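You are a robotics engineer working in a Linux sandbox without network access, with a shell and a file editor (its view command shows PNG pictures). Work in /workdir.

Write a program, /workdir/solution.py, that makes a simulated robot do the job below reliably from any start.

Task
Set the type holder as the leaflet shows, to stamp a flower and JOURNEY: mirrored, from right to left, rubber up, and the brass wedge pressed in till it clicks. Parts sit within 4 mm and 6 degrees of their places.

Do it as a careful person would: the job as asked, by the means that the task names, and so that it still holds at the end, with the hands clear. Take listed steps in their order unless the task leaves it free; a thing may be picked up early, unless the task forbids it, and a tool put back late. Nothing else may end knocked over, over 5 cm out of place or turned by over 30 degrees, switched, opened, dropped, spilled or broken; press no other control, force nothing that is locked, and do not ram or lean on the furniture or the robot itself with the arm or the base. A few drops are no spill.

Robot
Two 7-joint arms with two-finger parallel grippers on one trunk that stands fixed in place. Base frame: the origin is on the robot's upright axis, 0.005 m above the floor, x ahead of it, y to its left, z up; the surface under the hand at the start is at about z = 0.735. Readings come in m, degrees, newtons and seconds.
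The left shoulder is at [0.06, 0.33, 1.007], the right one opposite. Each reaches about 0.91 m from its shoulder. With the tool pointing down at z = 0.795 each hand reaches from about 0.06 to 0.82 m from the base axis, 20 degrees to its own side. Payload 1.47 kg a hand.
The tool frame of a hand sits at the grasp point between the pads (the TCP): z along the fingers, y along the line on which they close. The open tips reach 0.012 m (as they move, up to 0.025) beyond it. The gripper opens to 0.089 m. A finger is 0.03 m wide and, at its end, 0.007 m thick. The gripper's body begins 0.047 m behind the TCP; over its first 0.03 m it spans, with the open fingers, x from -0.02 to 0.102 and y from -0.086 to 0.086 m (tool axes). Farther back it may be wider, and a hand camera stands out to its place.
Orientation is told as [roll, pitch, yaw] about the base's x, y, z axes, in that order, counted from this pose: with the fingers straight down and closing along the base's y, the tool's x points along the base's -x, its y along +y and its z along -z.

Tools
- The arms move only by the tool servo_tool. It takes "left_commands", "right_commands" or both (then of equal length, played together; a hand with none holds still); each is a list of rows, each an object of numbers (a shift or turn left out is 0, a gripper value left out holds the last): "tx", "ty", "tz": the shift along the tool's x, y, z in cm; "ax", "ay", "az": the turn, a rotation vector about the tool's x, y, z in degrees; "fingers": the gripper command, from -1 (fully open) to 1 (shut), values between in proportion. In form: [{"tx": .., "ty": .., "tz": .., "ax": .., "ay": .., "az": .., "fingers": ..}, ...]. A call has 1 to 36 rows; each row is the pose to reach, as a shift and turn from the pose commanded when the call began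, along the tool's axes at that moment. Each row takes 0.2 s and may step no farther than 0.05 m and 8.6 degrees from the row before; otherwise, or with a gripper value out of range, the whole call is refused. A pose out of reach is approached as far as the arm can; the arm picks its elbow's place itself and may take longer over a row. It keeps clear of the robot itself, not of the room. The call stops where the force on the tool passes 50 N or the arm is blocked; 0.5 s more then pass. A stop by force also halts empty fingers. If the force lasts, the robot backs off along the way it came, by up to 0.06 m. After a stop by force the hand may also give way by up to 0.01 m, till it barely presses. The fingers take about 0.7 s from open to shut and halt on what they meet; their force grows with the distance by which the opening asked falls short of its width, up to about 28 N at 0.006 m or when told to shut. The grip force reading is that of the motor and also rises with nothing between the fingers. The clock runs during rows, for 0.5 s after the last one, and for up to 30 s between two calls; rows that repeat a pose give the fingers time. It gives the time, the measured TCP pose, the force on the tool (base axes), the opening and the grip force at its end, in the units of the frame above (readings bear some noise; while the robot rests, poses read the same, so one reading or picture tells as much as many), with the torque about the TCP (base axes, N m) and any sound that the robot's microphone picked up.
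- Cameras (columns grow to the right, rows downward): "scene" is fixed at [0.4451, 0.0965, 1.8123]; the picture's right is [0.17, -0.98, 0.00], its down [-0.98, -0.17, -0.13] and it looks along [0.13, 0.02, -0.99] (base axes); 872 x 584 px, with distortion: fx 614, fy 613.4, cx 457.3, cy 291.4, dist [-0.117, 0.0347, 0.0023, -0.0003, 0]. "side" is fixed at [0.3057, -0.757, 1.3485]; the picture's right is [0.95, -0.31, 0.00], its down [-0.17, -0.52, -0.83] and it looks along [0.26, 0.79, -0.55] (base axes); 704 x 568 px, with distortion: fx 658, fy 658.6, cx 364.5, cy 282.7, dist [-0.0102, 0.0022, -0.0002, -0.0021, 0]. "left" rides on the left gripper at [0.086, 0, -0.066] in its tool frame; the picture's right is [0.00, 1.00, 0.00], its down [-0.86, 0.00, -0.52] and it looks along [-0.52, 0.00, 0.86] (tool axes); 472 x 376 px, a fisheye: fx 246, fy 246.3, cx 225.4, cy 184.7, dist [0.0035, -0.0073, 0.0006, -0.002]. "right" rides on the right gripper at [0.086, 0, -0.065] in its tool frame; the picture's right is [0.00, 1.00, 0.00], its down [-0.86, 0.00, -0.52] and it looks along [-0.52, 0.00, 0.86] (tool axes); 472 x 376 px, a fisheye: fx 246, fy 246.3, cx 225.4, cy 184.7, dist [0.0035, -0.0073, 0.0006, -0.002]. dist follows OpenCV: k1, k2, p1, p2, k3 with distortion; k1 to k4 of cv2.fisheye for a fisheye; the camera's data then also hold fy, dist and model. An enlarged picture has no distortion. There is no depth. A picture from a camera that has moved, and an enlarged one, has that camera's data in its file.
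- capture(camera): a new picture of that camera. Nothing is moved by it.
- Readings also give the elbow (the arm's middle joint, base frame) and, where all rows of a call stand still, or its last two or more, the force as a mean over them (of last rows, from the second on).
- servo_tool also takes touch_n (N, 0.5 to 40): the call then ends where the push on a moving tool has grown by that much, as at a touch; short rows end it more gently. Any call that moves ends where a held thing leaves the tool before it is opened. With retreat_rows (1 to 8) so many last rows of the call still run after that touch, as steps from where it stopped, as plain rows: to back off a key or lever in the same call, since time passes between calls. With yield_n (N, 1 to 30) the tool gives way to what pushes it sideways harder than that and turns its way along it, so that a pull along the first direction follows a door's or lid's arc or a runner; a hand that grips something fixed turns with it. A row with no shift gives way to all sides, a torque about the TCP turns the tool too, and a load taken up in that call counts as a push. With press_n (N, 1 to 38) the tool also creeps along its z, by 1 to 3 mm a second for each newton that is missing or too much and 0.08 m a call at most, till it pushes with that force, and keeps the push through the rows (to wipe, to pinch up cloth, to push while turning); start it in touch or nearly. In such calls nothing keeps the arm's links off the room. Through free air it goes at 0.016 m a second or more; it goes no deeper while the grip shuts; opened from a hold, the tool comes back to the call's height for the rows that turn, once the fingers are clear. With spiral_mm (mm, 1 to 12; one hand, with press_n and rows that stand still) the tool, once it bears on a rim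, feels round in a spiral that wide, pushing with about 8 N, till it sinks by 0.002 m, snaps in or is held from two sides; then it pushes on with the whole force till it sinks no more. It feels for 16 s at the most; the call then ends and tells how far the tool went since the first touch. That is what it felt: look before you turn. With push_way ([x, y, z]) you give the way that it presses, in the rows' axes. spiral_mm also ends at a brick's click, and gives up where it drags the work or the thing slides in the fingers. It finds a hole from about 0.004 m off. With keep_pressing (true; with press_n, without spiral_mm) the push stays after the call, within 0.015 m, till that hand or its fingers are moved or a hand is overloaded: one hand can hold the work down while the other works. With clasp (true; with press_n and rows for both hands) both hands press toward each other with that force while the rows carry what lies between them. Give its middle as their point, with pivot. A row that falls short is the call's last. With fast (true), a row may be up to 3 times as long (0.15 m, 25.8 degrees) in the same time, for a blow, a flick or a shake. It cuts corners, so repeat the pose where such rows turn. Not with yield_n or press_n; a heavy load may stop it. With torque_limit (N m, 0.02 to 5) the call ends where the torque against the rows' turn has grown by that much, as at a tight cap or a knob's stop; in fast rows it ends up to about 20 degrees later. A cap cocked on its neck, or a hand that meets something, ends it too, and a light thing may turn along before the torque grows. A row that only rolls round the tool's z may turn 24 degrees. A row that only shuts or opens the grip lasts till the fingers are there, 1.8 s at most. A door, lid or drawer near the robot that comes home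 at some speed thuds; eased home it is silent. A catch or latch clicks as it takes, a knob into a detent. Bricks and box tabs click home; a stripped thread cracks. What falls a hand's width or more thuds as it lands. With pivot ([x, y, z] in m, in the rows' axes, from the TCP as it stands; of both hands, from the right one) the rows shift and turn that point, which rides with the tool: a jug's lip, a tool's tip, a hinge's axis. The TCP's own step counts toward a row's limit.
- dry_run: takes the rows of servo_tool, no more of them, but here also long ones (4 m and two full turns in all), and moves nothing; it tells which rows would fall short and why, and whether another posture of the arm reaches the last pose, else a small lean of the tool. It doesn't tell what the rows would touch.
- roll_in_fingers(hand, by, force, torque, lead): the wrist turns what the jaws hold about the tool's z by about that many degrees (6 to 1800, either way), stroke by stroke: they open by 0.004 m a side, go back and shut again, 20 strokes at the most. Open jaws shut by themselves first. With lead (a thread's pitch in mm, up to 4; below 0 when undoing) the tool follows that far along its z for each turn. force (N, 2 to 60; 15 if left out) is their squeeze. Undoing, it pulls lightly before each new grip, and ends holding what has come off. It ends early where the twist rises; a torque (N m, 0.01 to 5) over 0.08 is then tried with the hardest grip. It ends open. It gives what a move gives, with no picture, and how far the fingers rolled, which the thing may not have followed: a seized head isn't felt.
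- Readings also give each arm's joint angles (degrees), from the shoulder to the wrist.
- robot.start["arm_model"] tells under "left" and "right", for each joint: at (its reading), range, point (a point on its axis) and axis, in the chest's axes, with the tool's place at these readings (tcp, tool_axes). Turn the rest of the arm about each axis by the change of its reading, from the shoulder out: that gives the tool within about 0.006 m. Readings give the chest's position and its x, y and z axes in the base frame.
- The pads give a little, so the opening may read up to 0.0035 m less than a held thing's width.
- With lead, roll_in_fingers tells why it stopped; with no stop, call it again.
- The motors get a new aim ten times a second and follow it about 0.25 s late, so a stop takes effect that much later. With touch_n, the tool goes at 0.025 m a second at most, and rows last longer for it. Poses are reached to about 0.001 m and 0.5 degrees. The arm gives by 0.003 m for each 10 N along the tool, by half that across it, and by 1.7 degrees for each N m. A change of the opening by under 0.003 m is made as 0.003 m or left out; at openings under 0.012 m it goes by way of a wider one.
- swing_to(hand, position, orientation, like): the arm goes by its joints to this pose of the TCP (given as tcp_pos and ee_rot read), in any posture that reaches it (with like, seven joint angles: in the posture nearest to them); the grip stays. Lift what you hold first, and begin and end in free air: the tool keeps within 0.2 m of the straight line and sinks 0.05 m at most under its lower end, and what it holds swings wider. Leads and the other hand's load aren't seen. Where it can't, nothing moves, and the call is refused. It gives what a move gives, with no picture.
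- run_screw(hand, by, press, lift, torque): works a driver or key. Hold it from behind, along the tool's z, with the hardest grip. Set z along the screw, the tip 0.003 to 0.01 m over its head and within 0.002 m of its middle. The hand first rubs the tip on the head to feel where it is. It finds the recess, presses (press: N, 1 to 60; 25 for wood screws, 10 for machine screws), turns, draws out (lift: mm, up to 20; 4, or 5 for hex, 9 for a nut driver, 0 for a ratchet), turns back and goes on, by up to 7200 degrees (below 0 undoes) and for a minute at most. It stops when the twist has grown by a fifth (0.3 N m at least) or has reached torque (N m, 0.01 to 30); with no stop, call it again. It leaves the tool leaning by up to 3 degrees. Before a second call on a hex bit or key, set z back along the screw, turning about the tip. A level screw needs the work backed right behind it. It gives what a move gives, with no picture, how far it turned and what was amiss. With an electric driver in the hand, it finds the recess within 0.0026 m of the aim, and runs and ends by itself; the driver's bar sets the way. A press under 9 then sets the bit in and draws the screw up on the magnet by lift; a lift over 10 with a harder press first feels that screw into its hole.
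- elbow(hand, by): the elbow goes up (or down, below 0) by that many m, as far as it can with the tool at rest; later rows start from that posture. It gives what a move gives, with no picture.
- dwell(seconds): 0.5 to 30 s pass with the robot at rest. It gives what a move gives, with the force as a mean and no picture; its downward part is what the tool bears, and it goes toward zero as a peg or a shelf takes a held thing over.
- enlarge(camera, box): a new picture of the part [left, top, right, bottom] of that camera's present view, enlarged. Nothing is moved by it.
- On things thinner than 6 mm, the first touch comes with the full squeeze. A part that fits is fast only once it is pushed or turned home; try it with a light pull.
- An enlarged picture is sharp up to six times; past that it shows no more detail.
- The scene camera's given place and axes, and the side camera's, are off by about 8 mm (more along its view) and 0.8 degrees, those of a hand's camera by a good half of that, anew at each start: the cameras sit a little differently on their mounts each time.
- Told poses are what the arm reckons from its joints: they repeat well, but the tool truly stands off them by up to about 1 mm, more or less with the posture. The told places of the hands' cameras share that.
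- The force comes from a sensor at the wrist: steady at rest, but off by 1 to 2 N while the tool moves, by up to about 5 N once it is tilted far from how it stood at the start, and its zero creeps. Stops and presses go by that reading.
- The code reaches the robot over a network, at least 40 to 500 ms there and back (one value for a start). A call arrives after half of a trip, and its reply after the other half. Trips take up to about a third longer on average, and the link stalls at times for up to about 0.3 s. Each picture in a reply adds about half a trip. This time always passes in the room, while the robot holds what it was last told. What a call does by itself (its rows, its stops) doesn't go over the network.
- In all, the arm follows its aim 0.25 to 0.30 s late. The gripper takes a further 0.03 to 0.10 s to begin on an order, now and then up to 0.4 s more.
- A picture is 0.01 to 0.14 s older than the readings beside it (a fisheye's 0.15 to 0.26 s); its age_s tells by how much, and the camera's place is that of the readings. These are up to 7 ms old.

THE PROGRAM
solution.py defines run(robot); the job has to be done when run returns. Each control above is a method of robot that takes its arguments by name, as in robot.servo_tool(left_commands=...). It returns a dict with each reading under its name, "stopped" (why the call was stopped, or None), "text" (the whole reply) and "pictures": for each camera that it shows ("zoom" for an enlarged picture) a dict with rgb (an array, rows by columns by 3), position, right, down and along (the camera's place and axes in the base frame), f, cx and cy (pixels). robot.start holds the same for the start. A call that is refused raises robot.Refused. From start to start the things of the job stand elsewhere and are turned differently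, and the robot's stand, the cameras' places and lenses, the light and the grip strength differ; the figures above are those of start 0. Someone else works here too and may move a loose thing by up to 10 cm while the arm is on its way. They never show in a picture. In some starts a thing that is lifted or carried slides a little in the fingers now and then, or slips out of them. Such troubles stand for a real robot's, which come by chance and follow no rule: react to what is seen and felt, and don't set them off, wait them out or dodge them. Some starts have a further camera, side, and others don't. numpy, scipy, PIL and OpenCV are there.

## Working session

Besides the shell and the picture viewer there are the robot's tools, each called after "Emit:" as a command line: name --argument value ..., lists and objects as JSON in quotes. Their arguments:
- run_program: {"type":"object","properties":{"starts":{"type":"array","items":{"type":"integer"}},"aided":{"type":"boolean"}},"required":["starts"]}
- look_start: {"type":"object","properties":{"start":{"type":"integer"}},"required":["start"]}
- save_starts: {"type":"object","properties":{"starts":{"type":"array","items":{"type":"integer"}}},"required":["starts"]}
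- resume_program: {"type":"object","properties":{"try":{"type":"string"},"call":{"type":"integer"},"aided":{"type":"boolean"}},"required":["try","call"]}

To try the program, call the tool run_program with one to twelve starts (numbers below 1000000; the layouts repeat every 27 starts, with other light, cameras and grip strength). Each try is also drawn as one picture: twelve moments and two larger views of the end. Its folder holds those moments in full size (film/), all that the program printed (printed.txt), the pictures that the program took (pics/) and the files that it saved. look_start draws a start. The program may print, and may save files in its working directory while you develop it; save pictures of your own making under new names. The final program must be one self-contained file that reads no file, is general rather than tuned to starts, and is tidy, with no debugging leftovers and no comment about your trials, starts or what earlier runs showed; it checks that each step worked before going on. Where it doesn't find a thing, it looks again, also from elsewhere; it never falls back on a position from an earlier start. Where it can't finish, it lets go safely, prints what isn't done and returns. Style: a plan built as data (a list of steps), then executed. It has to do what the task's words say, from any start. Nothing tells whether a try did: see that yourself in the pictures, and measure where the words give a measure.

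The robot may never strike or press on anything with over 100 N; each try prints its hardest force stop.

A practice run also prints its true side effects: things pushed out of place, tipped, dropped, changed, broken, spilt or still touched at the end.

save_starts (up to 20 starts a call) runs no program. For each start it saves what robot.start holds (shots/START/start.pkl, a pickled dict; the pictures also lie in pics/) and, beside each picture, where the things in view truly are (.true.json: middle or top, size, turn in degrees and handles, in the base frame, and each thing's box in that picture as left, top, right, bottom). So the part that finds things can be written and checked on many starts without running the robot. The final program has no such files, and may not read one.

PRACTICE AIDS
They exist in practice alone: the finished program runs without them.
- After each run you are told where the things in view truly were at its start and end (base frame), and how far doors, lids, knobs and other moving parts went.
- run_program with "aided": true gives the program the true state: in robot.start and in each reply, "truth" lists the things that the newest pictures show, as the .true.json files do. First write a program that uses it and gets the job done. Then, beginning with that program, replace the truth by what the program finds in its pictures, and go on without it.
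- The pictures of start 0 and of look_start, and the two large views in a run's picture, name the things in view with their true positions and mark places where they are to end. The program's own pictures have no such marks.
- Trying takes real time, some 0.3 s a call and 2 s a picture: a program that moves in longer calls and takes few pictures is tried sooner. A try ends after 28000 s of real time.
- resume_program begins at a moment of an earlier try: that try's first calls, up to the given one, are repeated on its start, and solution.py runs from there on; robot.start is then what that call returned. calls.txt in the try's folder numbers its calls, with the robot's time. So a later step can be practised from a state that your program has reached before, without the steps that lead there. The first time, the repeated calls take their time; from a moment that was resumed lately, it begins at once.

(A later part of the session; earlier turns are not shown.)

Emit:
run_program --starts '[4]' --aided true

```text
start 4: the program ran to its end; ended at 548 s after 357 calls; force stops 0; side effects: none; picture: runs/011_start4/film.png
truly, at the start (base frame, m): flower type block middle [0.636, -0.04, 0.757], turned -82.0 degrees; letter j type block middle [0.53, -0.218, 0.757], turned -116.0 degrees; letter o type block middle [0.597, 0.201, 0.757], turned 94.0 degrees; letter u type block middle [0.531, -0.308, 0.757], turned -142.0 degrees; letter r type block middle [0.541, 0.233, 0.757], turned -23.0 degrees; letter n type block middle [0.481, -0.098, 0.757], turned -39.0 degrees; letter e type block middle [0.674, -0.258, 0.757], turned 155.0 degrees; letter y type block middle [0.544, 0.103, 0.757], turned -72.0 degrees; brass wedge middle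 [0.688, 0.031, 0.75], turned 133.0 degrees; type holder middle [0.58, -0.145, 0.754], turned -86.0 degrees
truly, at the end (base frame, m): flower type block middle [0.585, -0.218, 0.768], turned 4.0 degrees; letter j type block middle [0.584, -0.2, 0.768], turned -86.0 degrees; letter o type block middle [0.583, -0.181, 0.768], turned 94.0 degrees; letter u type block middle [0.581, -0.16, 0.768], turned -86.0 degrees; letter r type block middle [0.58, -0.142, 0.768], turned -86.0 degrees; letter n type block middle [0.579, -0.122, 0.768], turned -86.0 degrees; letter e type block middle [0.578, -0.104, 0.768], turned -86.0 degrees; letter y type block middle [0.576, -0.088, 0.769], turned -86.0 degrees; brass wedge middle [0.575, -0.072, 0.774], turned -86.0 degrees
set the wedge on its pin: the wedge did not go into the channel
Done.
calls 358 real 330 cpu 10
```

```bash
cd /workdir && cut -c1-210 runs/011_start4/log.txt
```

```text
calib right 8 0.864 [ 0.5805 -0.1458  0.7429] -86.562 0.992 [-6.29 -4.77 -5.89]
scene 0.944 [2.15 2.56 3.95]
survey R 1.980 [0.5411 0.2338 0.7576] -23 1
survey U 1.970 [ 0.5304 -0.3078  0.7577] -142 1
survey Y 1.970 [0.5445 0.1038 0.7577] -73 1
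survey E 1.970 [ 0.6738 -0.2583  0.7581] 156 1
survey O 1.960 [0.5971 0.2023 0.7581] 93 1
survey flower 1.950 [ 0.6365 -0.0398  0.7579] 8 1
survey J 1.940 [ 0.5292 -0.218   0.7576] -115 1
survey N 1.860 [ 0.481  -0.0971  0.7578] 141 1
survey wedge 1.890 [0.6886 0.0314 0.7514] -47 0
move flower right True 1.800 0.038 [ 0.5849 -0.2187  0.7544]
relocate flower 1.000 [ 0.13 -0.28  0.39] 0.364
grip flower right 23.600 23.809 [-0.71  0.01  1.35] [ 0.  -0.3  0.4] [  8.2  50.5  26.4  78.2 -24.4  56.8  32. ]
in hand 1.000 [-0.73 -0.37 -0.01] [-0.02 -0.03  0.07]
holder [-0.    0.04  0.18] 37 44
   a [-1.03 -0.16 33.09] 0.360  [-0.02 -0.3   0.1 ] []
   b [-1.23 -0.36 19.49] 0.260  [ 0.1  -0.01  0.  ] []
   c [-1.49  1.11 13.18] 0.330  [0.  0.  0.1] []
   d [-1.67 -0.97  7.39] 0.320  [0.11 0.19 0.2 ] []
   e [-0.02  1.    4.18] 0.220  [-0.8  -0.05 -0.1 ] []
   f [-0.03 -0.08  0.07] 0.350 STOP [-0.11 -0.09  0.4 ] []
relocate flower 1.000 [ 0.19 -0.34  0.36] 0.767
seated flower [0.32 0.35 0.43] 0.671
move J right True 5.700 0.031 [ 0.5837 -0.1993  0.7544]
relocate J 1.000 [ 0.71 -0.11  0.28] 0.738
grip J right 24.000 23.809 [ 0.36  0.24 -0.37] [0.1 0.  0.7] [ -0.5  20.9  14.9 124.   -9.7  36.  -43. ]
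in hand 1.000 [ 0.05  0.63 -0.03] [-0.04  0.75  0.05]
holder [-0.    0.04  0.17] 38 48
   a [-1.61  0.37 32.76] 0.390  [-0.18  0.31  0.1 ] []
   b [-1.82 -0.23 19.56] 0.240  [-0.09  0.11  0.1 ] []
   c [ 0.24  0.22 13.3 ] 0.170  [-0.19  0.11  0.1 ] []
   d [-1.91 -0.54  7.6 ] 0.220  [-0.17  0.51  0.1 ] []
   e [-0.26  0.25  4.2 ] 0.170  [-0.19  0.21  0.  ] []
   f [-0.49  0.37 -0.14] 0.170 STOP [-0.31 -0.18  0.7 ] []
relocate J 1.000 [-0.03 -0.07  0.59] 0.409
seated J [-0.42  0.54  0.45] 0.523
move O left False 3.100 0.036 [0.42   0.     0.7429]
calib left 8 0.901 [ 0.5808 -0.1466  0.7433] -86.380 0.990 [-2.01 -0.47  1.84]
relocate O 1.000 [ 0.13 -1.07  0.38] 0.453
grip O left 22.400 22.390 [ 0.23 -0.37  0.02] [ 0.2 -0.4  0.1] [ -9.5  32.4  25.1 108.  -19.1  43.7  29.8]
put [ 0.17 -0.67  0.68] stopped in row 15 (left hand): the force on the tool changed by as much as was asked; the commanded pose now lies on the row's line, as far along as the tool got [ 0.3 -0.2  0.2] [  9.5 
move O right True 1.800 0.038 [ 0.5826 -0.1807  0.7544]
relocate O 1.000 [-0.06 -0.27  0.49] 0.291
grip O right 23.600 23.809 [ 0.47 -0.01  0.34] [ 0.2 -0.2 -0.1] [ 17.2  23.1  26.1 122.9 -16.4  37.3 -35.8]
in hand 0.990 [-0.36 -0.13 -0.56] [-0.03  0.21 -0.05]
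holder [-0.    0.23  0.24] 29 52
   a [-1.56  0.17 33.12] 0.220  [ 0.22  0.29 -0.6 ] []
   b [-1.03 -0.1  19.47] 0.320  [ 0.22  0.29 -0.1 ] []
   c [-0.96  0.12 13.22] 0.520  [0.6  0.06 0.  ] []
   d [-1.71  0.25  7.87] 0.320  [ 0.12  0.29 -0.3 ] []
   e [ 0.01 -0.5   3.72] 0.230  [-0.09  0.21  0.  ] []
   f [-0.28 -0.39 -0.28] 0.260 STOP [0.32 0.38 0.3 ] []
relocate O 1.000 [ 0.39 -0.11  0.54] 0.192
seated O [-0.15  0.37  0.26] 0.422
move U right True 1.600 0.038 [ 0.5813 -0.1595  0.7544]
relocate U 1.000 [1.   0.1  0.32] 0.494
grip U right 23.600 23.809 [ 0.39 -0.05 -0.12] [ 0.1 -0.5  0.1] [ -9.2  18.9  12.3 126.9  -6.3  34.6 -30. ]
in hand 0.910 [ 1.28  0.15 -0.09] [ 0.06 -1.29 -0.31]
holder [0.   0.14 0.02] 28 52
   a [-1.47 -0.08 33.52] 0.430  [0.34 0.58 0.  ] []
   b [-0.88  0.14 19.08] 0.470  [0.21 0.09 0.  ] []
   c [-1.68  0.48 13.83] 0.430  [0.22 0.29 0.1 ] []
   d [-1.25 -0.04  6.92] 0.410  [0.52 0.37 0.  ] []
   e [-0.23 -0.65  4.33] 0.300  [0.31 0.08 0.  ] []
   f [0.37 0.06 0.3 ] 0.460 STOP [0.32 0.38 0.2 ] []
relocate U 1.000 [0.51 0.46 0.07] 0.926
seated U [-0.05  0.75  0.37] 1.352
move R left True 2.300 0.038 [ 0.5802 -0.1404  0.7544]
relocate R 1.000 [ 0.17 -1.57  0.2 ] 0.356
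grip R left 23.600 23.809 [-0.18 -0.19 -0.14] [ 0.5 -0.3  0.2] [ -6.9  20.5  18.3 125.2 -11.1  35.7  -3.8]
in hand 0.940 [0.69 0.17 0.43] [-0.01 -0.63 -0.13]
holder [ 0.   -0.16  0.21] 39 54
   a [-0.98 -0.26 33.22] 0.390  [ 0.32  0.28 -0.2 ] []
   b [-1.4   0.22 19.43] 0.290  [0.51 0.17 0.  ] []
   c [-1.51  0.2  13.03] 0.340  [0.11 0.19 0.2 ] []
   d [-1.37 -0.03  7.82] 0.390  [0.52 0.27 0.  ] []
   e [0.72 0.57 4.13] 0.340  [0.41 0.18 0.1 ] []
   f [ 0.27 -0.28  0.43] 0.290 STOP [0.32 0.38 0.7 ] []
relocate R 1.000 [ 0.37  0.52 -0.38] 0.636
seated R [-0.22 -0.06  0.05] 0.693
move N left True 1.600 0.038 [ 0.579  -0.1205  0.7544]
relocate N 1.000 [ 0.88 -1.21  0.44] 0.389
grip N left 23.600 23.809 [ 0.03 -0.42 -0.21] [-0.3  0.3  1.9] [ 16.8  43.   35.1  95.3 -30.3  51.5  24.9]
in hand 1.000 [ 0.3  -0.63 -0.16] [ 0.01  0.37 -0.14]
holder [-0.    0.04  0.18] 28 52
   a [-0.56 -0.28 33.76] 0.400  [0.7  0.06 0.3 ] []
   b [-1.33 -0.45 18.41] 0.330  [0.42 0.28 0.2 ] []
   c [-2.23  0.59 13.72] 0.570  [ 0.51  0.17 -0.1 ] []
   d [-0.62  0.19  7.92] 0.200  [0.52 0.27 0.2 ] []
   e [-0.12 -0.69  3.67] 0.440  [0.32 0.38 0.  ] []
   f [0.57 0.04 0.12] 0.270 STOP [0.21 0.09 1.  ] []
relocate N 1.000 [-0.08  0.81 -0.12] 0.758
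seated N [-0.24 -0.03  0.  ] 0.906
move E right True 1.300 0.038 [ 0.5779 -0.1019  0.7544]
relocate E 1.000 [0.4  0.19 0.25] 0.567
grip E right 23.600 23.809 [-0.3   0.81  0.61] [ 0.2 -0.2  0.4] [ -8.2  44.1  18.7  86.7 -16.6  52.1  40.8]
in hand 0.870 [0.27 1.11 0.41] [ 0.05 -0.18 -0.  ]
holder [1.17 0.15 0.1 ] 45 56
   a [-1.71 -0.67 33.18] 0.500  [ 0.13  0.49 -0.1 ] []
   b [-0.94  0.31 18.28] 0.410  [0.02 0.4  0.  ] []
   c [-1.01  0.06 14.16] 0.340  [0.33 0.48 0.2 ] []
   d [-1.71 -0.67  7.28] 0.500  [0.01 0.2  0.2 ] []
   e [0.07 0.62 4.38] 0.480  [0.21 0.09 0.  ] []
   f [-0.22  0.74  0.88] 0.350 STOP [0.02 0.3  0.5 ] []
relocate E 1.000 [-0.32  0.02  0.2 ] 0.754
seated E [0.91 0.49 1.08] 0.489
move Y left True 1.200 0.038 [ 0.5769 -0.0853  0.7544]
relocate Y 1.000 [ 0.11 -1.4   0.23] 0.561
grip Y left 23.600 23.809 [0.15 0.04 0.39] [ 0.1 -0.2  0.6] [  5.6  28.   19.9 114.  -14.4  40.3 -37.7]
in hand 1.000 [0.41 0.05 0.13] [ 0.   -1.55 -0.  ]
holder [-0.    0.39  0.09] 35 46
   a [-1.03  0.79 33.65] 0.210  [0.24 0.69 0.3 ] []
   b [-0.97 -0.13 19.15] 0.140  [0.31 0.18 0.1 ] []
   c [-0.95 -0.41 12.84] 0.220  [0.41 0.18 0.3 ] []
   d [-1.79 -0.21  7.55] 0.320  [0.32 0.28 0.2 ] []
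   e [0.19 0.22 5.04] 0.220  [0.12 0.39 0.1 ] []
   f [0.69 0.29 2.84] 0.220 STOP [0.41 0.08 0.5 ] []
relocate Y 1.000 [ 0.05  0.19 -2.26] 1.177
seated Y [0.51 0.65 0.58] 1.115
examine wedge 3 0.937 [250, 250, 226, 226, 62, 62, 28, 28] [0.6881 0.0306 0.751 ] [-0.69  0.72  0.  ]
move wedge right False 6.500 0.038 [ 0.42   -0.002   0.7442]
relocate wedge 1.000 [-0.59  0.73  0.24] 0.561
grip wedge right 23.600 23.809 [0.73 1.11 0.42] [0.  0.9 0.3] [ 28.   68.5  22.5  46.1 -43.8  70.7 -80.2]
put [0.494  0.125  0.8788] stopped in row 13 (right hand): the force on the tool changed by as much as was asked; the commanded pose now lies on the row's line, as far along as the tool got [ 0.4 -1.2  0.9] [-5
move wedge left True 1.200 0.038 [ 0.5759 -0.0689  0.7544]
relocate wedge 1.000 [ 1.87 -1.56  0.15] 0.034
grip wedge left 23.600 23.809 [ 0.7  -0.14 -0.18] [ 0.5 -0.5  0.6] [ 17.3  21.8  24.6 124.9 -15.8  35.9 -36.7]
in hand 1.000 [ 3.17 -0.51 -2.23] [-0.01 -2.78  0.15]
holder [1.08 0.43 0.01] 52 64
   a [-1.09  0.73 34.19] 0.350  [ 0.42  0.38 -0.4 ] []
   b [-1.1   0.55 22.89] 0.210 STOP [0.52 0.27 0.5 ] []
   c [-0.9   0.53 22.79] 0.210 STOP [0.32 0.38 1.  ] []
   d [-0.67  0.67 22.73] 0.230 STOP [0.4233 0.3753 0.8   ] []
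## set the wedge on its pin: the wedge did not go into the channel
put [ 0.58 -0.22 -2.14] None [ 0.2 -0.3  2.4] [ 15.   21.5  26.2 126.5 -14.   32.8 -38.9]
move wedge left True 1.200 0.038 [ 0.5759 -0.0689  0.7544]
relocate wedge 1.000 [ 0.58 -3.65  0.11] 0.185
grip wedge left 23.600 23.809 [-0.95  1.07  0.24] [ 0.2 -0.5  0.3] [ 17.   22.1  25.1 124.6 -16.1  36.  -36.5]
in hand 0.950 [ 3.33  0.76 -2.79] [ 0.01 -2.94  0.03]
holder [ 1.07  0.59 -0.04] 52 62
   a [-0.19  0.16 33.47] 0.220  [ 0.2  -0.01 -0.5 ] []
   b [-2.28 -0.18 18.95] 0.290  [ 0.42  0.28 -0.2 ] []
   c [-1.07 -0.23 13.45] 0.220  [ 0.41  0.18 -0.2 ] []
   d [-1.98 -0.37  7.05] 0.220  [ 0.32  0.28 -0.4 ] []
   e [-0.4   0.6   6.04] 0.320  [-1.67 -1.1   2.3 ] []
   f [-0.34  0.5   6.05] 0.290 STOP [-0.08  0.41  0.4 ] []
relocate wedge 0.860 [ 0.3  -2.66  2.89] 0.546
seated wedge [3.41 1.29 8.95] 0.554
touch [ 0.71 -0.04 -0.05] [ 0.3 -0.3  0.8] 0.000
press 10 [ 0.91 -0.34 -0.15] [-3.8  2.9  9.7] []
press 20 [ 1.61 -0.74 -0.15] [-7.3  5.9 20.5] []
press 30 [ 7.91 -1.54 -0.45] [-1.   5.3 29.2] []
press 38 [ 8.71 -2.24 -0.35] [-4.7  7.4 37.6] []
relocate wedge 1.000 [-0.78 -2.02  7.57] 2.589
## Done.
## calls 358 real 330 cpu 10
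```

View /workdir/runs/011_start4/film.png

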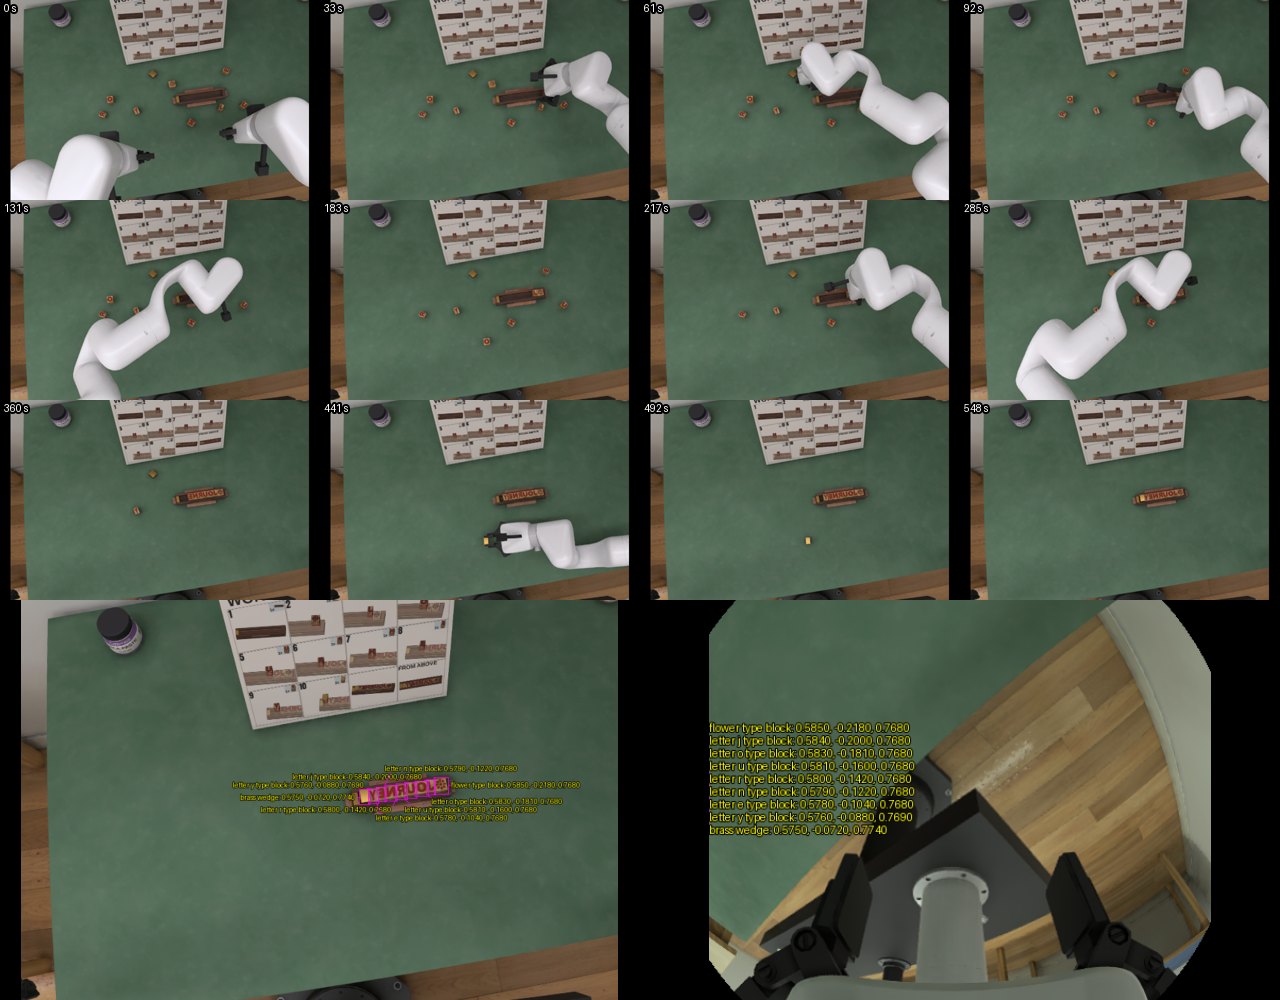

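```bash
cd /workdir && ls . src dev runs && wc -l src/*.py && cat src/a_shapes.py
```

```text
.:
dev
my
pics
runs
shots
solution.py
src
start0

dev:
base.py
build.py
lib.py
log.py
m1.py
m2.py
m3.py
m4.py
m5.py
m6.py
m7.py
meas.py
mont.py
rec.py
t1.py
t2.py
x1.py

runs:
002_start0
003_start0
004_start19
005_start19
006_start19
007_start19
008_start1
008_start5
009_start1
009_start5
010_start0
010_start10
010_start11
010_start12
010_start13
010_start2
010_start3
010_start4
010_start6
010_start7
010_start8
010_start9
011_start4

src:
a_shapes.py
b_vision.py
c_finding.py
d_arm.py
e_grasps.py
f_job.py
  180 src/a_shapes.py
  275 src/b_vision.py
  242 src/c_finding.py
  154 src/d_arm.py
  123 src/e_grasps.py
  342 src/f_job.py
 1316 total
"""Set a word stamp: a flower and JOURNEY go into the type holder, then the brass wedge is pressed in.

The scene camera finds the parts, a hand camera measures them from close by, and touch ends every
set-down. Shapes are given in mm at the kit's nominal size; all else is in m, degrees and N.
"""
import itertools
from dataclasses import dataclass, field, replace

import cv2
import numpy as np
from scipy.ndimage import gaussian_filter1d
from scipy.spatial.transform import Rotation

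MM = 0.001
UP = np.array([0.0, 0.0, 1.0])
TABLE_HEIGHT = 0.735           # roughly; it is measured at each start
MEETING_POINT = (0.42, 0.0)    # both arms reach it with ease


class Trouble(Exception):
    """A step did not go as meant; the text says what was seen or felt."""


# ------------------------------------------------------------------------------------------------
# Poses
# ------------------------------------------------------------------------------------------------

def turn(axis, degrees):
    """The 4 x 4 pose of a turn about the axis 'x', 'y' or 'z'."""
    i, j = {"x": (1, 2), "y": (2, 0), "z": (0, 1)}[axis]
    pose = np.eye(4)
    pose[i, i] = pose[j, j] = np.cos(np.radians(degrees))
    pose[j, i] = np.sin(np.radians(degrees))
    pose[i, j] = -pose[j, i]
    return pose


def shift(x=0.0, y=0.0, z=0.0):
    pose = np.eye(4)
    pose[:3, 3] = x, y, z
    return pose


def nudge(x):
    """The pose of a shift x[:3] with a turn by the rotation vector x[3:6] (degrees)."""
    pose = shift(*x[:3])
    pose[:3, :3] = cv2.Rodrigues(np.radians(np.asarray(x[3:6], float)))[0]
    return pose


def carry(pose, points):
    return np.asarray(points, float) @ pose[:3, :3].T + pose[:3, 3]


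def inverse(pose):
    return np.linalg.inv(pose)


def unit(vectors):
    return vectors / np.maximum(np.linalg.norm(vectors, axis=-1, keepdims=True), 1e-12)


def wrap(degrees):
    return (degrees + 180.0) % 360.0 - 180.0


def bearing(vector):
    return float(np.degrees(np.arctan2(vector[1], vector[0])))


def angle_between(a, b):
    """The size of the turn from one pose to another."""
    return float(np.degrees(np.arccos(np.clip((np.trace(a[:3, :3].T @ b[:3, :3]) - 1) / 2, -1, 1))))


def corners(low, high):
    return np.array(list(itertools.product(*zip(low, high))), float)


# ------------------------------------------------------------------------------------------------
# The kit. A part's frame is at the middle of its foot: x along the line of type towards the
# flower's end, y towards the top of the letters, z up. The holder's frame is turned alike.
# ------------------------------------------------------------------------------------------------

DEPTH, WOOD_HEIGHT, TYPE_HEIGHT = 24.0, 26.0, 27.8
HOLDER_LENGTH, HOLDER_WIDTH, HOLDER_HEIGHT = 193.4, 42.0, 23.1
END_WALL, CHANNEL_WIDTH, FLOOR_HEIGHT, PIN_FROM_END = 10.8, 24.8, 11.6, 19.0
EDGE_RADIUS = 0.8
HOLDER_IN_CLEATS = [corners([-x, -y, 0], [x, y, z]) for x, y, z in
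                    [(HOLDER_LENGTH / 2, HOLDER_WIDTH / 2, HOLDER_HEIGHT), (57.7, 33.5, 6), (109.5, 12.5, 6)]]
LEAFLET_LEAN = 0.6   # how far the leaflet stands back for each unit of its height, at the least


def outline(text):
    return np.array([point.split(",") for point in text.split()], float)


def with_half_turn(points):
    return np.vstack([points, -points])


def with_mirror_image(points):
    return np.vstack([points, points[::-1] * [-1, 1]])


def arc(x, radius, start, end, count):
    angles = np.radians(np.linspace(start, end, count))
    return np.column_stack([x + radius * np.cos(angles), radius * np.sin(angles)])


PETAL = np.vstack([arc(7.93, 2.28, -123, 123, 11), [3.75, 0.0]])

# The raised rubber as seen from above; it lies to the left of each outline.
GLYPHS = {
    "flower": [arc(0, 2.47, 0, 337.5, 16)] + [PETAL @ turn("z", a)[:2, :2] for a in range(0, 360, 45)],
    "J": [outline("-5.5,9.5 -5.5,-3.3 -5.2,-5.5 -4.65,-6.9 -3.5,-8.45 -2.1,-9.2 -0.4,-9.55 1.2,-9.5 "
                  "2.1,-9.2 3.5,-8.45 4.6,-7.05 5.1,-5.8 5.4,-4.3 5.45,-2.45 1.5,-2.45 1.3,-4.05 0.9,-4.7 "
                  "0.15,-5 -0.7,-4.65 -1.05,-4.05 -1.25,-2.7 -1.25,9.5")],
    "O": [with_half_turn(outline("0,9.55 -2.1,9.4 -4.4,8.8 -6.1,7.9 -7.2,7 -8.15,5.7 -8.9,4.2 -9.4,2.2 "
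                                 "-9.55,0 -9.4,-2.2 -8.9,-4.2 -8.15,-5.7 -7.2,-7 -6.1,-7.9 -4.4,-8.8 -2.1,-9.4")),
          with_half_turn(outline("0.9,5.05 2.2,4.5 3.05,3.6 3.45,2.85 3.72,1.4 3.72,-1.4 3.45,-2.85 "
                                 "3.05,-3.6 2.2,-4.5 0.9,-5.05"))],
    "U": [with_mirror_image(outline("-0.5,-5 -1.7,-4.5 -2.5,-3.55 -2.85,-2.45 -2.9,9.5 -8.1,9.5 -8.1,-2.5 "
                                    "-7.85,-4.1 -7.4,-5.5 -6.8,-6.6 -5.6,-7.85 -4.55,-8.55 -2.8,-9.2 -0.7,-9.5"))],
    "R": [outline("7.35,9.52 -2.8,9.52 -4.5,8.9 -5.85,7.65 -6.85,5.3 -7,3.85 -6.85,2.4 -6.05,0.3 -5.35,-0.65 "
                  "-4.1,-1.55 -7.35,-9.5 -2.05,-9.5 0.65,-2.65 2.52,-2.65 2.52,-9.5 7.35,-9.5"),
          outline("-1.5,4.85 -0.7,5.2 2.48,5.2 2.48,1.66 -0.85,1.66 -1.75,2.3 -2.05,3.1 -2,4")],
    "N": [with_half_turn(outline("-3.6,9.52 -8.8,9.52 -8.8,-9.52 -3.85,-9.52 3.58,-0.4"))],
    "E": [outline("-5.95,9.52 -5.95,4.95 1.63,4.95 1.63,2.3 -4.9,2.3 -4.9,-2.05 1.63,-2.05 1.63,-5 "
                  "-6.17,-5 -6.17,-9.52 6.18,-9.52 6.18,9.52")],
    "Y": [with_mirror_image(outline("-0.02,3.3 -2.5,9.52 -6.85,9.52 -1.97,-2.2 -1.97,-9.52"))],
}


@dataclass
class Part:
    name: str
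    size: np.ndarray      # width along the line, depth, height
    body: np.ndarray      # corners of the convex body, set in by its edges' radius
    radius: float
    glyph: list           # outlines of the rubber; empty for the wedge
    alike: tuple          # turns about z that leave it the same

    @property
    def middle(self):
        return UP * self.size[2] / 2


def type_block(name, width, alike=(0,)):
    inner = np.array([width / 2, DEPTH / 2, WOOD_HEIGHT]) - EDGE_RADIUS
    body = corners([-inner[0], -inner[1], EDGE_RADIUS], inner)
    return Part(name, np.array([width, DEPTH, TYPE_HEIGHT]), body, EDGE_RADIUS, GLYPHS[name], alike)


WEDGE = Part("wedge", np.array([15.4, DEPTH, 23.1]),
             np.vstack([corners([-7.7, -12, 5.8], [7.7, 12, 23.1]), corners([-6.4, -11.7, 0], [6.4, 11.7, 0])[::2]]),
             0.0, [], (0, 180))
BLOCKS = [type_block("flower", 24.0, (0, 90, 180, 270)), type_block("J", 14.43),
          type_block("O", 22.57, (0, 180)), type_block("U", 19.69), type_block("R", 18.27),
          type_block("N", 21.12, (0, 180)), type_block("E", 15.86), type_block("Y", 17.13)]
PARTS = {part.name: part for part in BLOCKS + [WEDGE]}

# The turns that lay a part on each of its faces; the first leaves it standing.
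FACES = [np.eye(4), turn("y", 90), turn("y", -90), turn("x", 90), turn("x", -90), turn("x", 180)]


def line_places():
    """Each part's x in the holder: the blocks share the channel's slack, the wedge is on its pin."""
    pin, end = PIN_FROM_END - HOLDER_LENGTH / 2, HOLDER_LENGTH / 2 - END_WALL
    slack = end - pin - WEDGE.size[0] / 2 - sum(block.size[0] for block in BLOCKS)
    places = {WEDGE.name: pin}
    for block in BLOCKS:
        end -= slack / (len(BLOCKS) + 1) + block.size[0]
        places[block.name] = end + block.size[0] / 2
    return places


PLACES = line_places()
```

```bash
cd /workdir && cat src/b_vision.py
```

```text
# ------------------------------------------------------------------------------------------------
# Pictures
# ------------------------------------------------------------------------------------------------

class View:
    """A picture and its camera. `fix` corrects the camera's told place; `tone` is the mat's colour."""

    def __init__(self, picture, fix, tone):
        self.picture, self.fix, self.tone = picture, fix, tone
        u, _, vt = np.linalg.svd(np.column_stack([picture["right"], picture["down"], picture["along"]]))
        self.told = shift(*picture["position"])
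        self.told[:3, :3] = u @ vt
        self.cues = {}

    @property
    def eye(self):
        return (self.told @ self.fix)[:3, 3]

    def project(self, points):
        """The points' pixels, and the pixels to a metre at each."""
        camera, picture = self.told @ self.fix, self.picture
        local = (np.asarray(points, float) - camera[:3, 3]) @ camera[:3, :3]
        depth = np.maximum(local[..., 2], 1e-3)
        x, y = local[..., 0] / depth, local[..., 1] / depth
        r, k = np.hypot(x, y) + 1e-12, picture.get("dist")
        if picture.get("model") == "fisheye":
            a = np.arctan(r)
            gain = a * (1 + k[0] * a ** 2 + k[1] * a ** 4 + k[2] * a ** 6 + k[3] * a ** 8) / r
            x, y = x * gain, y * gain
        elif k is not None:
            q = np.minimum(r, 1.2) ** 2
            gain = 1 + k[0] * q + k[1] * q ** 2 + k[4] * q ** 3
            x, y = (x * gain + 2 * k[2] * x * y + k[3] * (r * r + 2 * x * x),
                    y * gain + 2 * k[3] * x * y + k[2] * (r * r + 2 * y * y))
        pixels = np.stack([picture["f"] * x + picture["cx"],
                           picture.get("fy", picture["f"]) * y + picture["cy"]], axis=-1)
        return pixels, picture["f"] / depth

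    def shows(self, points, margin=3.0):
        pixels = self.project(points)[0]
        rows, columns = self.picture["rgb"].shape[:2]
        return ((pixels > margin) & (pixels < np.array([columns, rows]) - 1 - margin)).all(axis=-1)

    def cue(self, name):
        """'colour': log RGB; 'red' and 'warm': how much redder and warmer than the mat."""
        if not self.cues:
            log = np.log(cv2.GaussianBlur(self.picture["rgb"].astype(np.float32), (0, 0), 0.8) + 6)
            red = log[..., 0] - log[..., 1] - np.float32(self.tone[0])
            warm = red + log[..., 0] - log[..., 2] - np.float32(self.tone[1])
            self.cues = {"colour": log, "red": red, "warm": warm, "solid": np.clip(warm, 0.15, 0.85)}
        return self.cues[name]

    def at(self, name, pixels):
        pixels = pixels.astype(np.float32)
        return cv2.remap(self.cue(name), pixels[..., 0], pixels[..., 1], cv2.INTER_LINEAR,
                         borderMode=cv2.BORDER_REPLICATE)

    def sample(self, name, points):
        """A cue at a grid of points."""
        return self.at(name, self.project(points)[0])


def level_grid(middle, half_x, half_y, step):
    """Points of a level plane: x grows with the column, y with the row."""
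    nx, ny = round(half_x / step), round(half_y / step)
    x, y = np.meshgrid(np.arange(-nx, nx + 1) * step, np.arange(-ny, ny + 1) * step)
    return np.stack([x, y, np.zeros_like(x)], axis=-1) + middle


def mat_tone(picture, grid):
    """The mat's log red/green and log red/blue: the usual colour among the greener half of the grid."""
    view = View(picture, np.eye(4), (0.0, 0.0))
    log = view.sample("colour", grid)[view.shows(grid)]
    tones = log[:, :1] - log[:, 1:]
    return np.median(tones[tones[:, 0] <= np.percentile(tones[:, 0], 70)], axis=0)


# ------------------------------------------------------------------------------------------------
# Fitting a shape's edges to pictures
# ------------------------------------------------------------------------------------------------

@dataclass
class Edges:
    """Points on edges, in a shape's frame. The cue falls off across them, `radius` beyond the point."""
    points: np.ndarray
    along: np.ndarray
    outward: np.ndarray
    radius: float
    cue: str

    def only(self, keep):
        return Edges(self.points[keep], self.along[keep], self.outward[keep], self.radius, self.cue)


def edge_points(segments, spacing, radius, cue, margin=0.0):
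    """Edges from (start, end, outward) triples, kept `margin` away from the ends."""
    rows = []
    for start, end, outward in segments:
        start, end = np.asarray(start, float), np.asarray(end, float)
        length = np.linalg.norm(end - start)
        if length > 2 * margin + 0.3:
            count = int(np.ceil((length - 2 * margin) / spacing))
            for way in margin + (np.arange(count) + 0.5) * (length - 2 * margin) / count:
                rows.append([start + (end - start) * way / length, (end - start) / length, outward])
    rows = np.array(rows, float).reshape(-1, 3, 3)
    return Edges(rows[:, 0], rows[:, 1], rows[:, 2], radius, cue)


def rubber_rim(part):
    segments = [((*a, TYPE_HEIGHT), (*b, TYPE_HEIGHT), unit(np.array([b[1] - a[1], a[0] - b[0], 0.0])))
                for line in part.glyph for a, b in zip(line, np.roll(line, -1, axis=0))]
    return edge_points(segments, 1.0, 0.0, "red", margin=0.25)


def rubber_mask(part):
    """The glyph at ten pixels to the mm, about the pixel (150, 150)."""
    mask = np.zeros((301, 301), np.uint8)
    return cv2.fillPoly(mask, [np.round(line * 10 + 150).astype(np.int32) for line in part.glyph], 1)


RIMS = {block.name: rubber_rim(block) for block in BLOCKS}
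RUBBER = {block.name: rubber_mask(block) for block in BLOCKS}


def meets_rubber(part, eye, points):
    """Whether the lines of sight through these points pass through the rubber."""
    rays, hit = points - eye, np.zeros(len(points), bool)
    for z in np.linspace(WOOD_HEIGHT, TYPE_HEIGHT, 5):
        where = eye[:2] + rays[:, :2] * ((z - eye[2]) / (rays[:, 2:] + 1e-9))
        index = np.clip(np.round(where * 10 + 150), 0, 300).astype(int)
        hit |= RUBBER[part.name][index[:, 1], index[:, 0]] > 0
    return hit


def glyph_edges(part, eye):
    """The border of the red as seen from the eye: the rubber's foot where its wall shows, else its top."""
    rim = RIMS[part.name]
    if unit(eye - UP * TYPE_HEIGHT)[2] < 0.3:
        return rim.only(np.zeros(len(rim.points), bool))
    points = rim.points.copy()
    points[((eye - points) * rim.outward).sum(axis=1) > 0, 2] = WOOD_HEIGHT
    free = ~meets_rubber(part, eye, points + 0.7 * rim.outward)
    return Edges(points, rim.along, rim.outward, 0.0, "red").only(free)


def silhouette_edges(part, eye):
    """The outline of the part's body as seen from the eye."""
    sight = unit(part.middle - eye)
    plane = np.linalg.svd(sight[None])[2][1:]
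    rays = part.body - eye
    hull = cv2.convexHull(np.float32(100 * rays @ plane.T / (rays @ sight)[:, None]), returnPoints=False)[:, 0]
    segments = []
    for a, b in zip(part.body[hull], part.body[np.roll(hull, -1)]):
        outward = unit(np.cross(a - eye, b - eye))
        if np.linalg.norm(np.cross(b - a, sight)) > 2.5:
            segments.append((a, b, outward * np.sign(outward @ (a - part.middle))))
    edges = edge_points(segments, 1.2, part.radius, "solid", margin=0.8)
    if part.glyph:
        edges = edges.only(~meets_rubber(part, eye, edges.points + (part.radius + 0.5) * edges.outward))
    return edges


def top_edges(part, eye):
    """What marks an upright part even against wood: its glyph, or the rim of the wedge's top."""
    if part.glyph:
        return [glyph_edges(part, eye)]
    rim = corners([*-part.size[:2] / 2, part.size[2]], part.size * [0.5, 0.5, 1])[[0, 4, 6, 2]]
    segments = [(a, b, unit((a + b) * [1, 1, 0])) for a, b in zip(rim, np.roll(rim, -1, axis=0))]
    return [edge_points(segments, 1.0, 0.0, "colour", margin=0.8)]


def all_edges(part, eye):
    """What marks a part on the mat, however it lies."""
    return [silhouette_edges(part, eye)] + ([glyph_edges(part, eye)] if part.glyph else [])


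def holder_edges(eye):
    """The rails' outer top edges and the brass stop's, where nothing of the holder shows beyond them."""
    x, y = HOLDER_LENGTH / 2 - EDGE_RADIUS, HOLDER_WIDTH / 2 - EDGE_RADIUS
    z, inner, stop = HOLDER_HEIGHT - EDGE_RADIUS, CHANNEL_WIDTH / 2, END_WALL - HOLDER_LENGTH / 2 - EDGE_RADIUS
    signs = list(itertools.product((-1, 1), (-1, 1)))
    on_mat = [((e * x, s * y, z), (e * 63, s * y, z), (0, s, 0)) for e, s in signs]
    on_mat += [((e * x, s * y, z), (e * x, s * (inner + 1.5), z), (e, 0, 0)) for e, s in signs] * 3
    others = [((-50, s * y, z), (50, s * y, z), (0, s, 0)) for s in (-1, 1)]
    others += [((stop, 2 - inner, z), (stop, inner - 2, z), (1, 0, 0))] * 2
    groups = [edge_points(on_mat, 2.0, EDGE_RADIUS, "solid", 1.0), edge_points(others, 2.5, EDGE_RADIUS, "colour")]
    return [e.only(((eye - e.points) * e.outward).sum(axis=1) < 0) for e in groups]


@dataclass
class Found:
    """Edge points with the pixels where the picture shows them."""
    view: View
    edges: Edges
    normals: np.ndarray
    pixels: np.ndarray
    clear: np.ndarray
    density: np.ndarray

    def misses(self, shape):
        """How far the shape's edges lie from those seen, in m."""
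        pixels = self.view.project(carry(shape, self.edges.points))[0]
        return ((pixels - self.pixels) * self.normals).sum(axis=1) / self.density + self.edges.radius * MM


def find_edges(view, shape, edges, reach):
    """Look across each edge point, up to `reach` m either way, for the strongest step of its cue."""
    edges = edges.only(view.shows(carry(shape, edges.points), 6.0))
    if not len(edges.points):
        return None
    pixels = view.project(carry(shape, edges.points))[0]
    along = unit(view.project(carry(shape, edges.points + 0.1 * edges.along))[0] - pixels)
    normals = np.column_stack([along[:, 1], -along[:, 0]])
    sight = unit(edges.points - carry(inverse(shape), view.eye))
    across = unit(np.cross(edges.along, sight))
    across *= np.sign((across * edges.outward).sum(axis=1))[:, None]
    density = ((view.project(carry(shape, edges.points + 0.1 * across))[0] - pixels) * normals).sum(axis=1)
    normals *= np.sign(density)[:, None]
    density = np.maximum(np.abs(density) / (0.1 * np.linalg.norm(shape[:3, 0])), 1.0)
    pixels = pixels + normals * (edges.radius * MM * density)[:, None]

    step = max(0.4, reach * np.median(density) / 16)
    ways = np.arange(-24, 25) * step
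    profile = view.at(edges.cue, pixels[:, None] + ways[None, :, None] * normals[:, None])
    sigma = max(1.0, 0.8 / step)
    slope = -gaussian_filter1d(profile, sigma, axis=1, order=1, mode="nearest")
    slope = np.linalg.norm(slope, axis=2) if slope.ndim == 3 else slope
    span = max(reach * np.median(density), 2.5)
    best = np.clip((slope * np.exp(-0.5 * (ways / span) ** 2) * (np.abs(ways) <= span)).argmax(axis=1), 6, 42)
    row = np.arange(len(best))
    a, b, c = slope[row, best - 1], slope[row, best], slope[row, best + 1]
    way = ways[best] + step * np.clip(0.5 * (a - c) / np.minimum(a - 2 * b + c, -1e-9), -1, 1)
    fall = profile[row, best - 6] - profile[row, best + 6]
    clear = (np.linalg.norm(fall, axis=1) if fall.ndim == 2 else fall) > 0.12
    return Found(view, edges, normals, pixels + normals * way[:, None], clear, density)


def adjust(misses, x, spread, noise, trust=1.0):
    """Robust least squares: the x, expected within `spread` of zero, that brings misses(x) within `noise`."""
    for _ in range(4):
        miss = misses(x)
        slopes = np.column_stack([(misses(x + 1e-3 * step) - miss) / 1e-3 for step in np.diag(spread)])
        weight = trust / (noise ** 2 + miss ** 2)
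        x = x - spread * np.linalg.solve(slopes.T @ (weight[:, None] * slopes) + np.eye(len(x)),
                                         slopes.T @ (weight * miss) + x / spread)
    return x


def fit(views, edges_from, model, spread, reaches, slack, start=None):
    """Fit a shape to the views, looking less far for its edges in each round.

    model(x) gives the matrix from the shape's mm to the base frame, and may set the views' fixes.
    edges_from(eye) lists the edges that show from an eye in the shape's frame.
    Returns x and, for each edge point, whether it was seen where x puts it.
    """
    spread = np.asarray(spread, float)
    x, found = np.zeros(len(spread)) if start is None else start, []

    def misses(at):
        shape = model(at)
        return np.concatenate([f.misses(shape) for f in found])

    for reach in reaches:
        shape = model(x)
        found = [find_edges(view, shape, edges, reach * MM) for view in views
                 for edges in edges_from(carry(inverse(shape), view.eye))]
        found = [f for f in found if f is not None]
        if not found:
            return x, np.zeros(1, bool)
        clear = np.concatenate([f.clear for f in found])
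        x = adjust(misses, x, spread, max(slack, reach / 5) * MM, 0.25 * clear)
    allowed = np.maximum(2.5 * slack * MM, 1.0 / np.concatenate([f.density for f in found]))
    return x, clear & (np.abs(misses(x)) < allowed)
```

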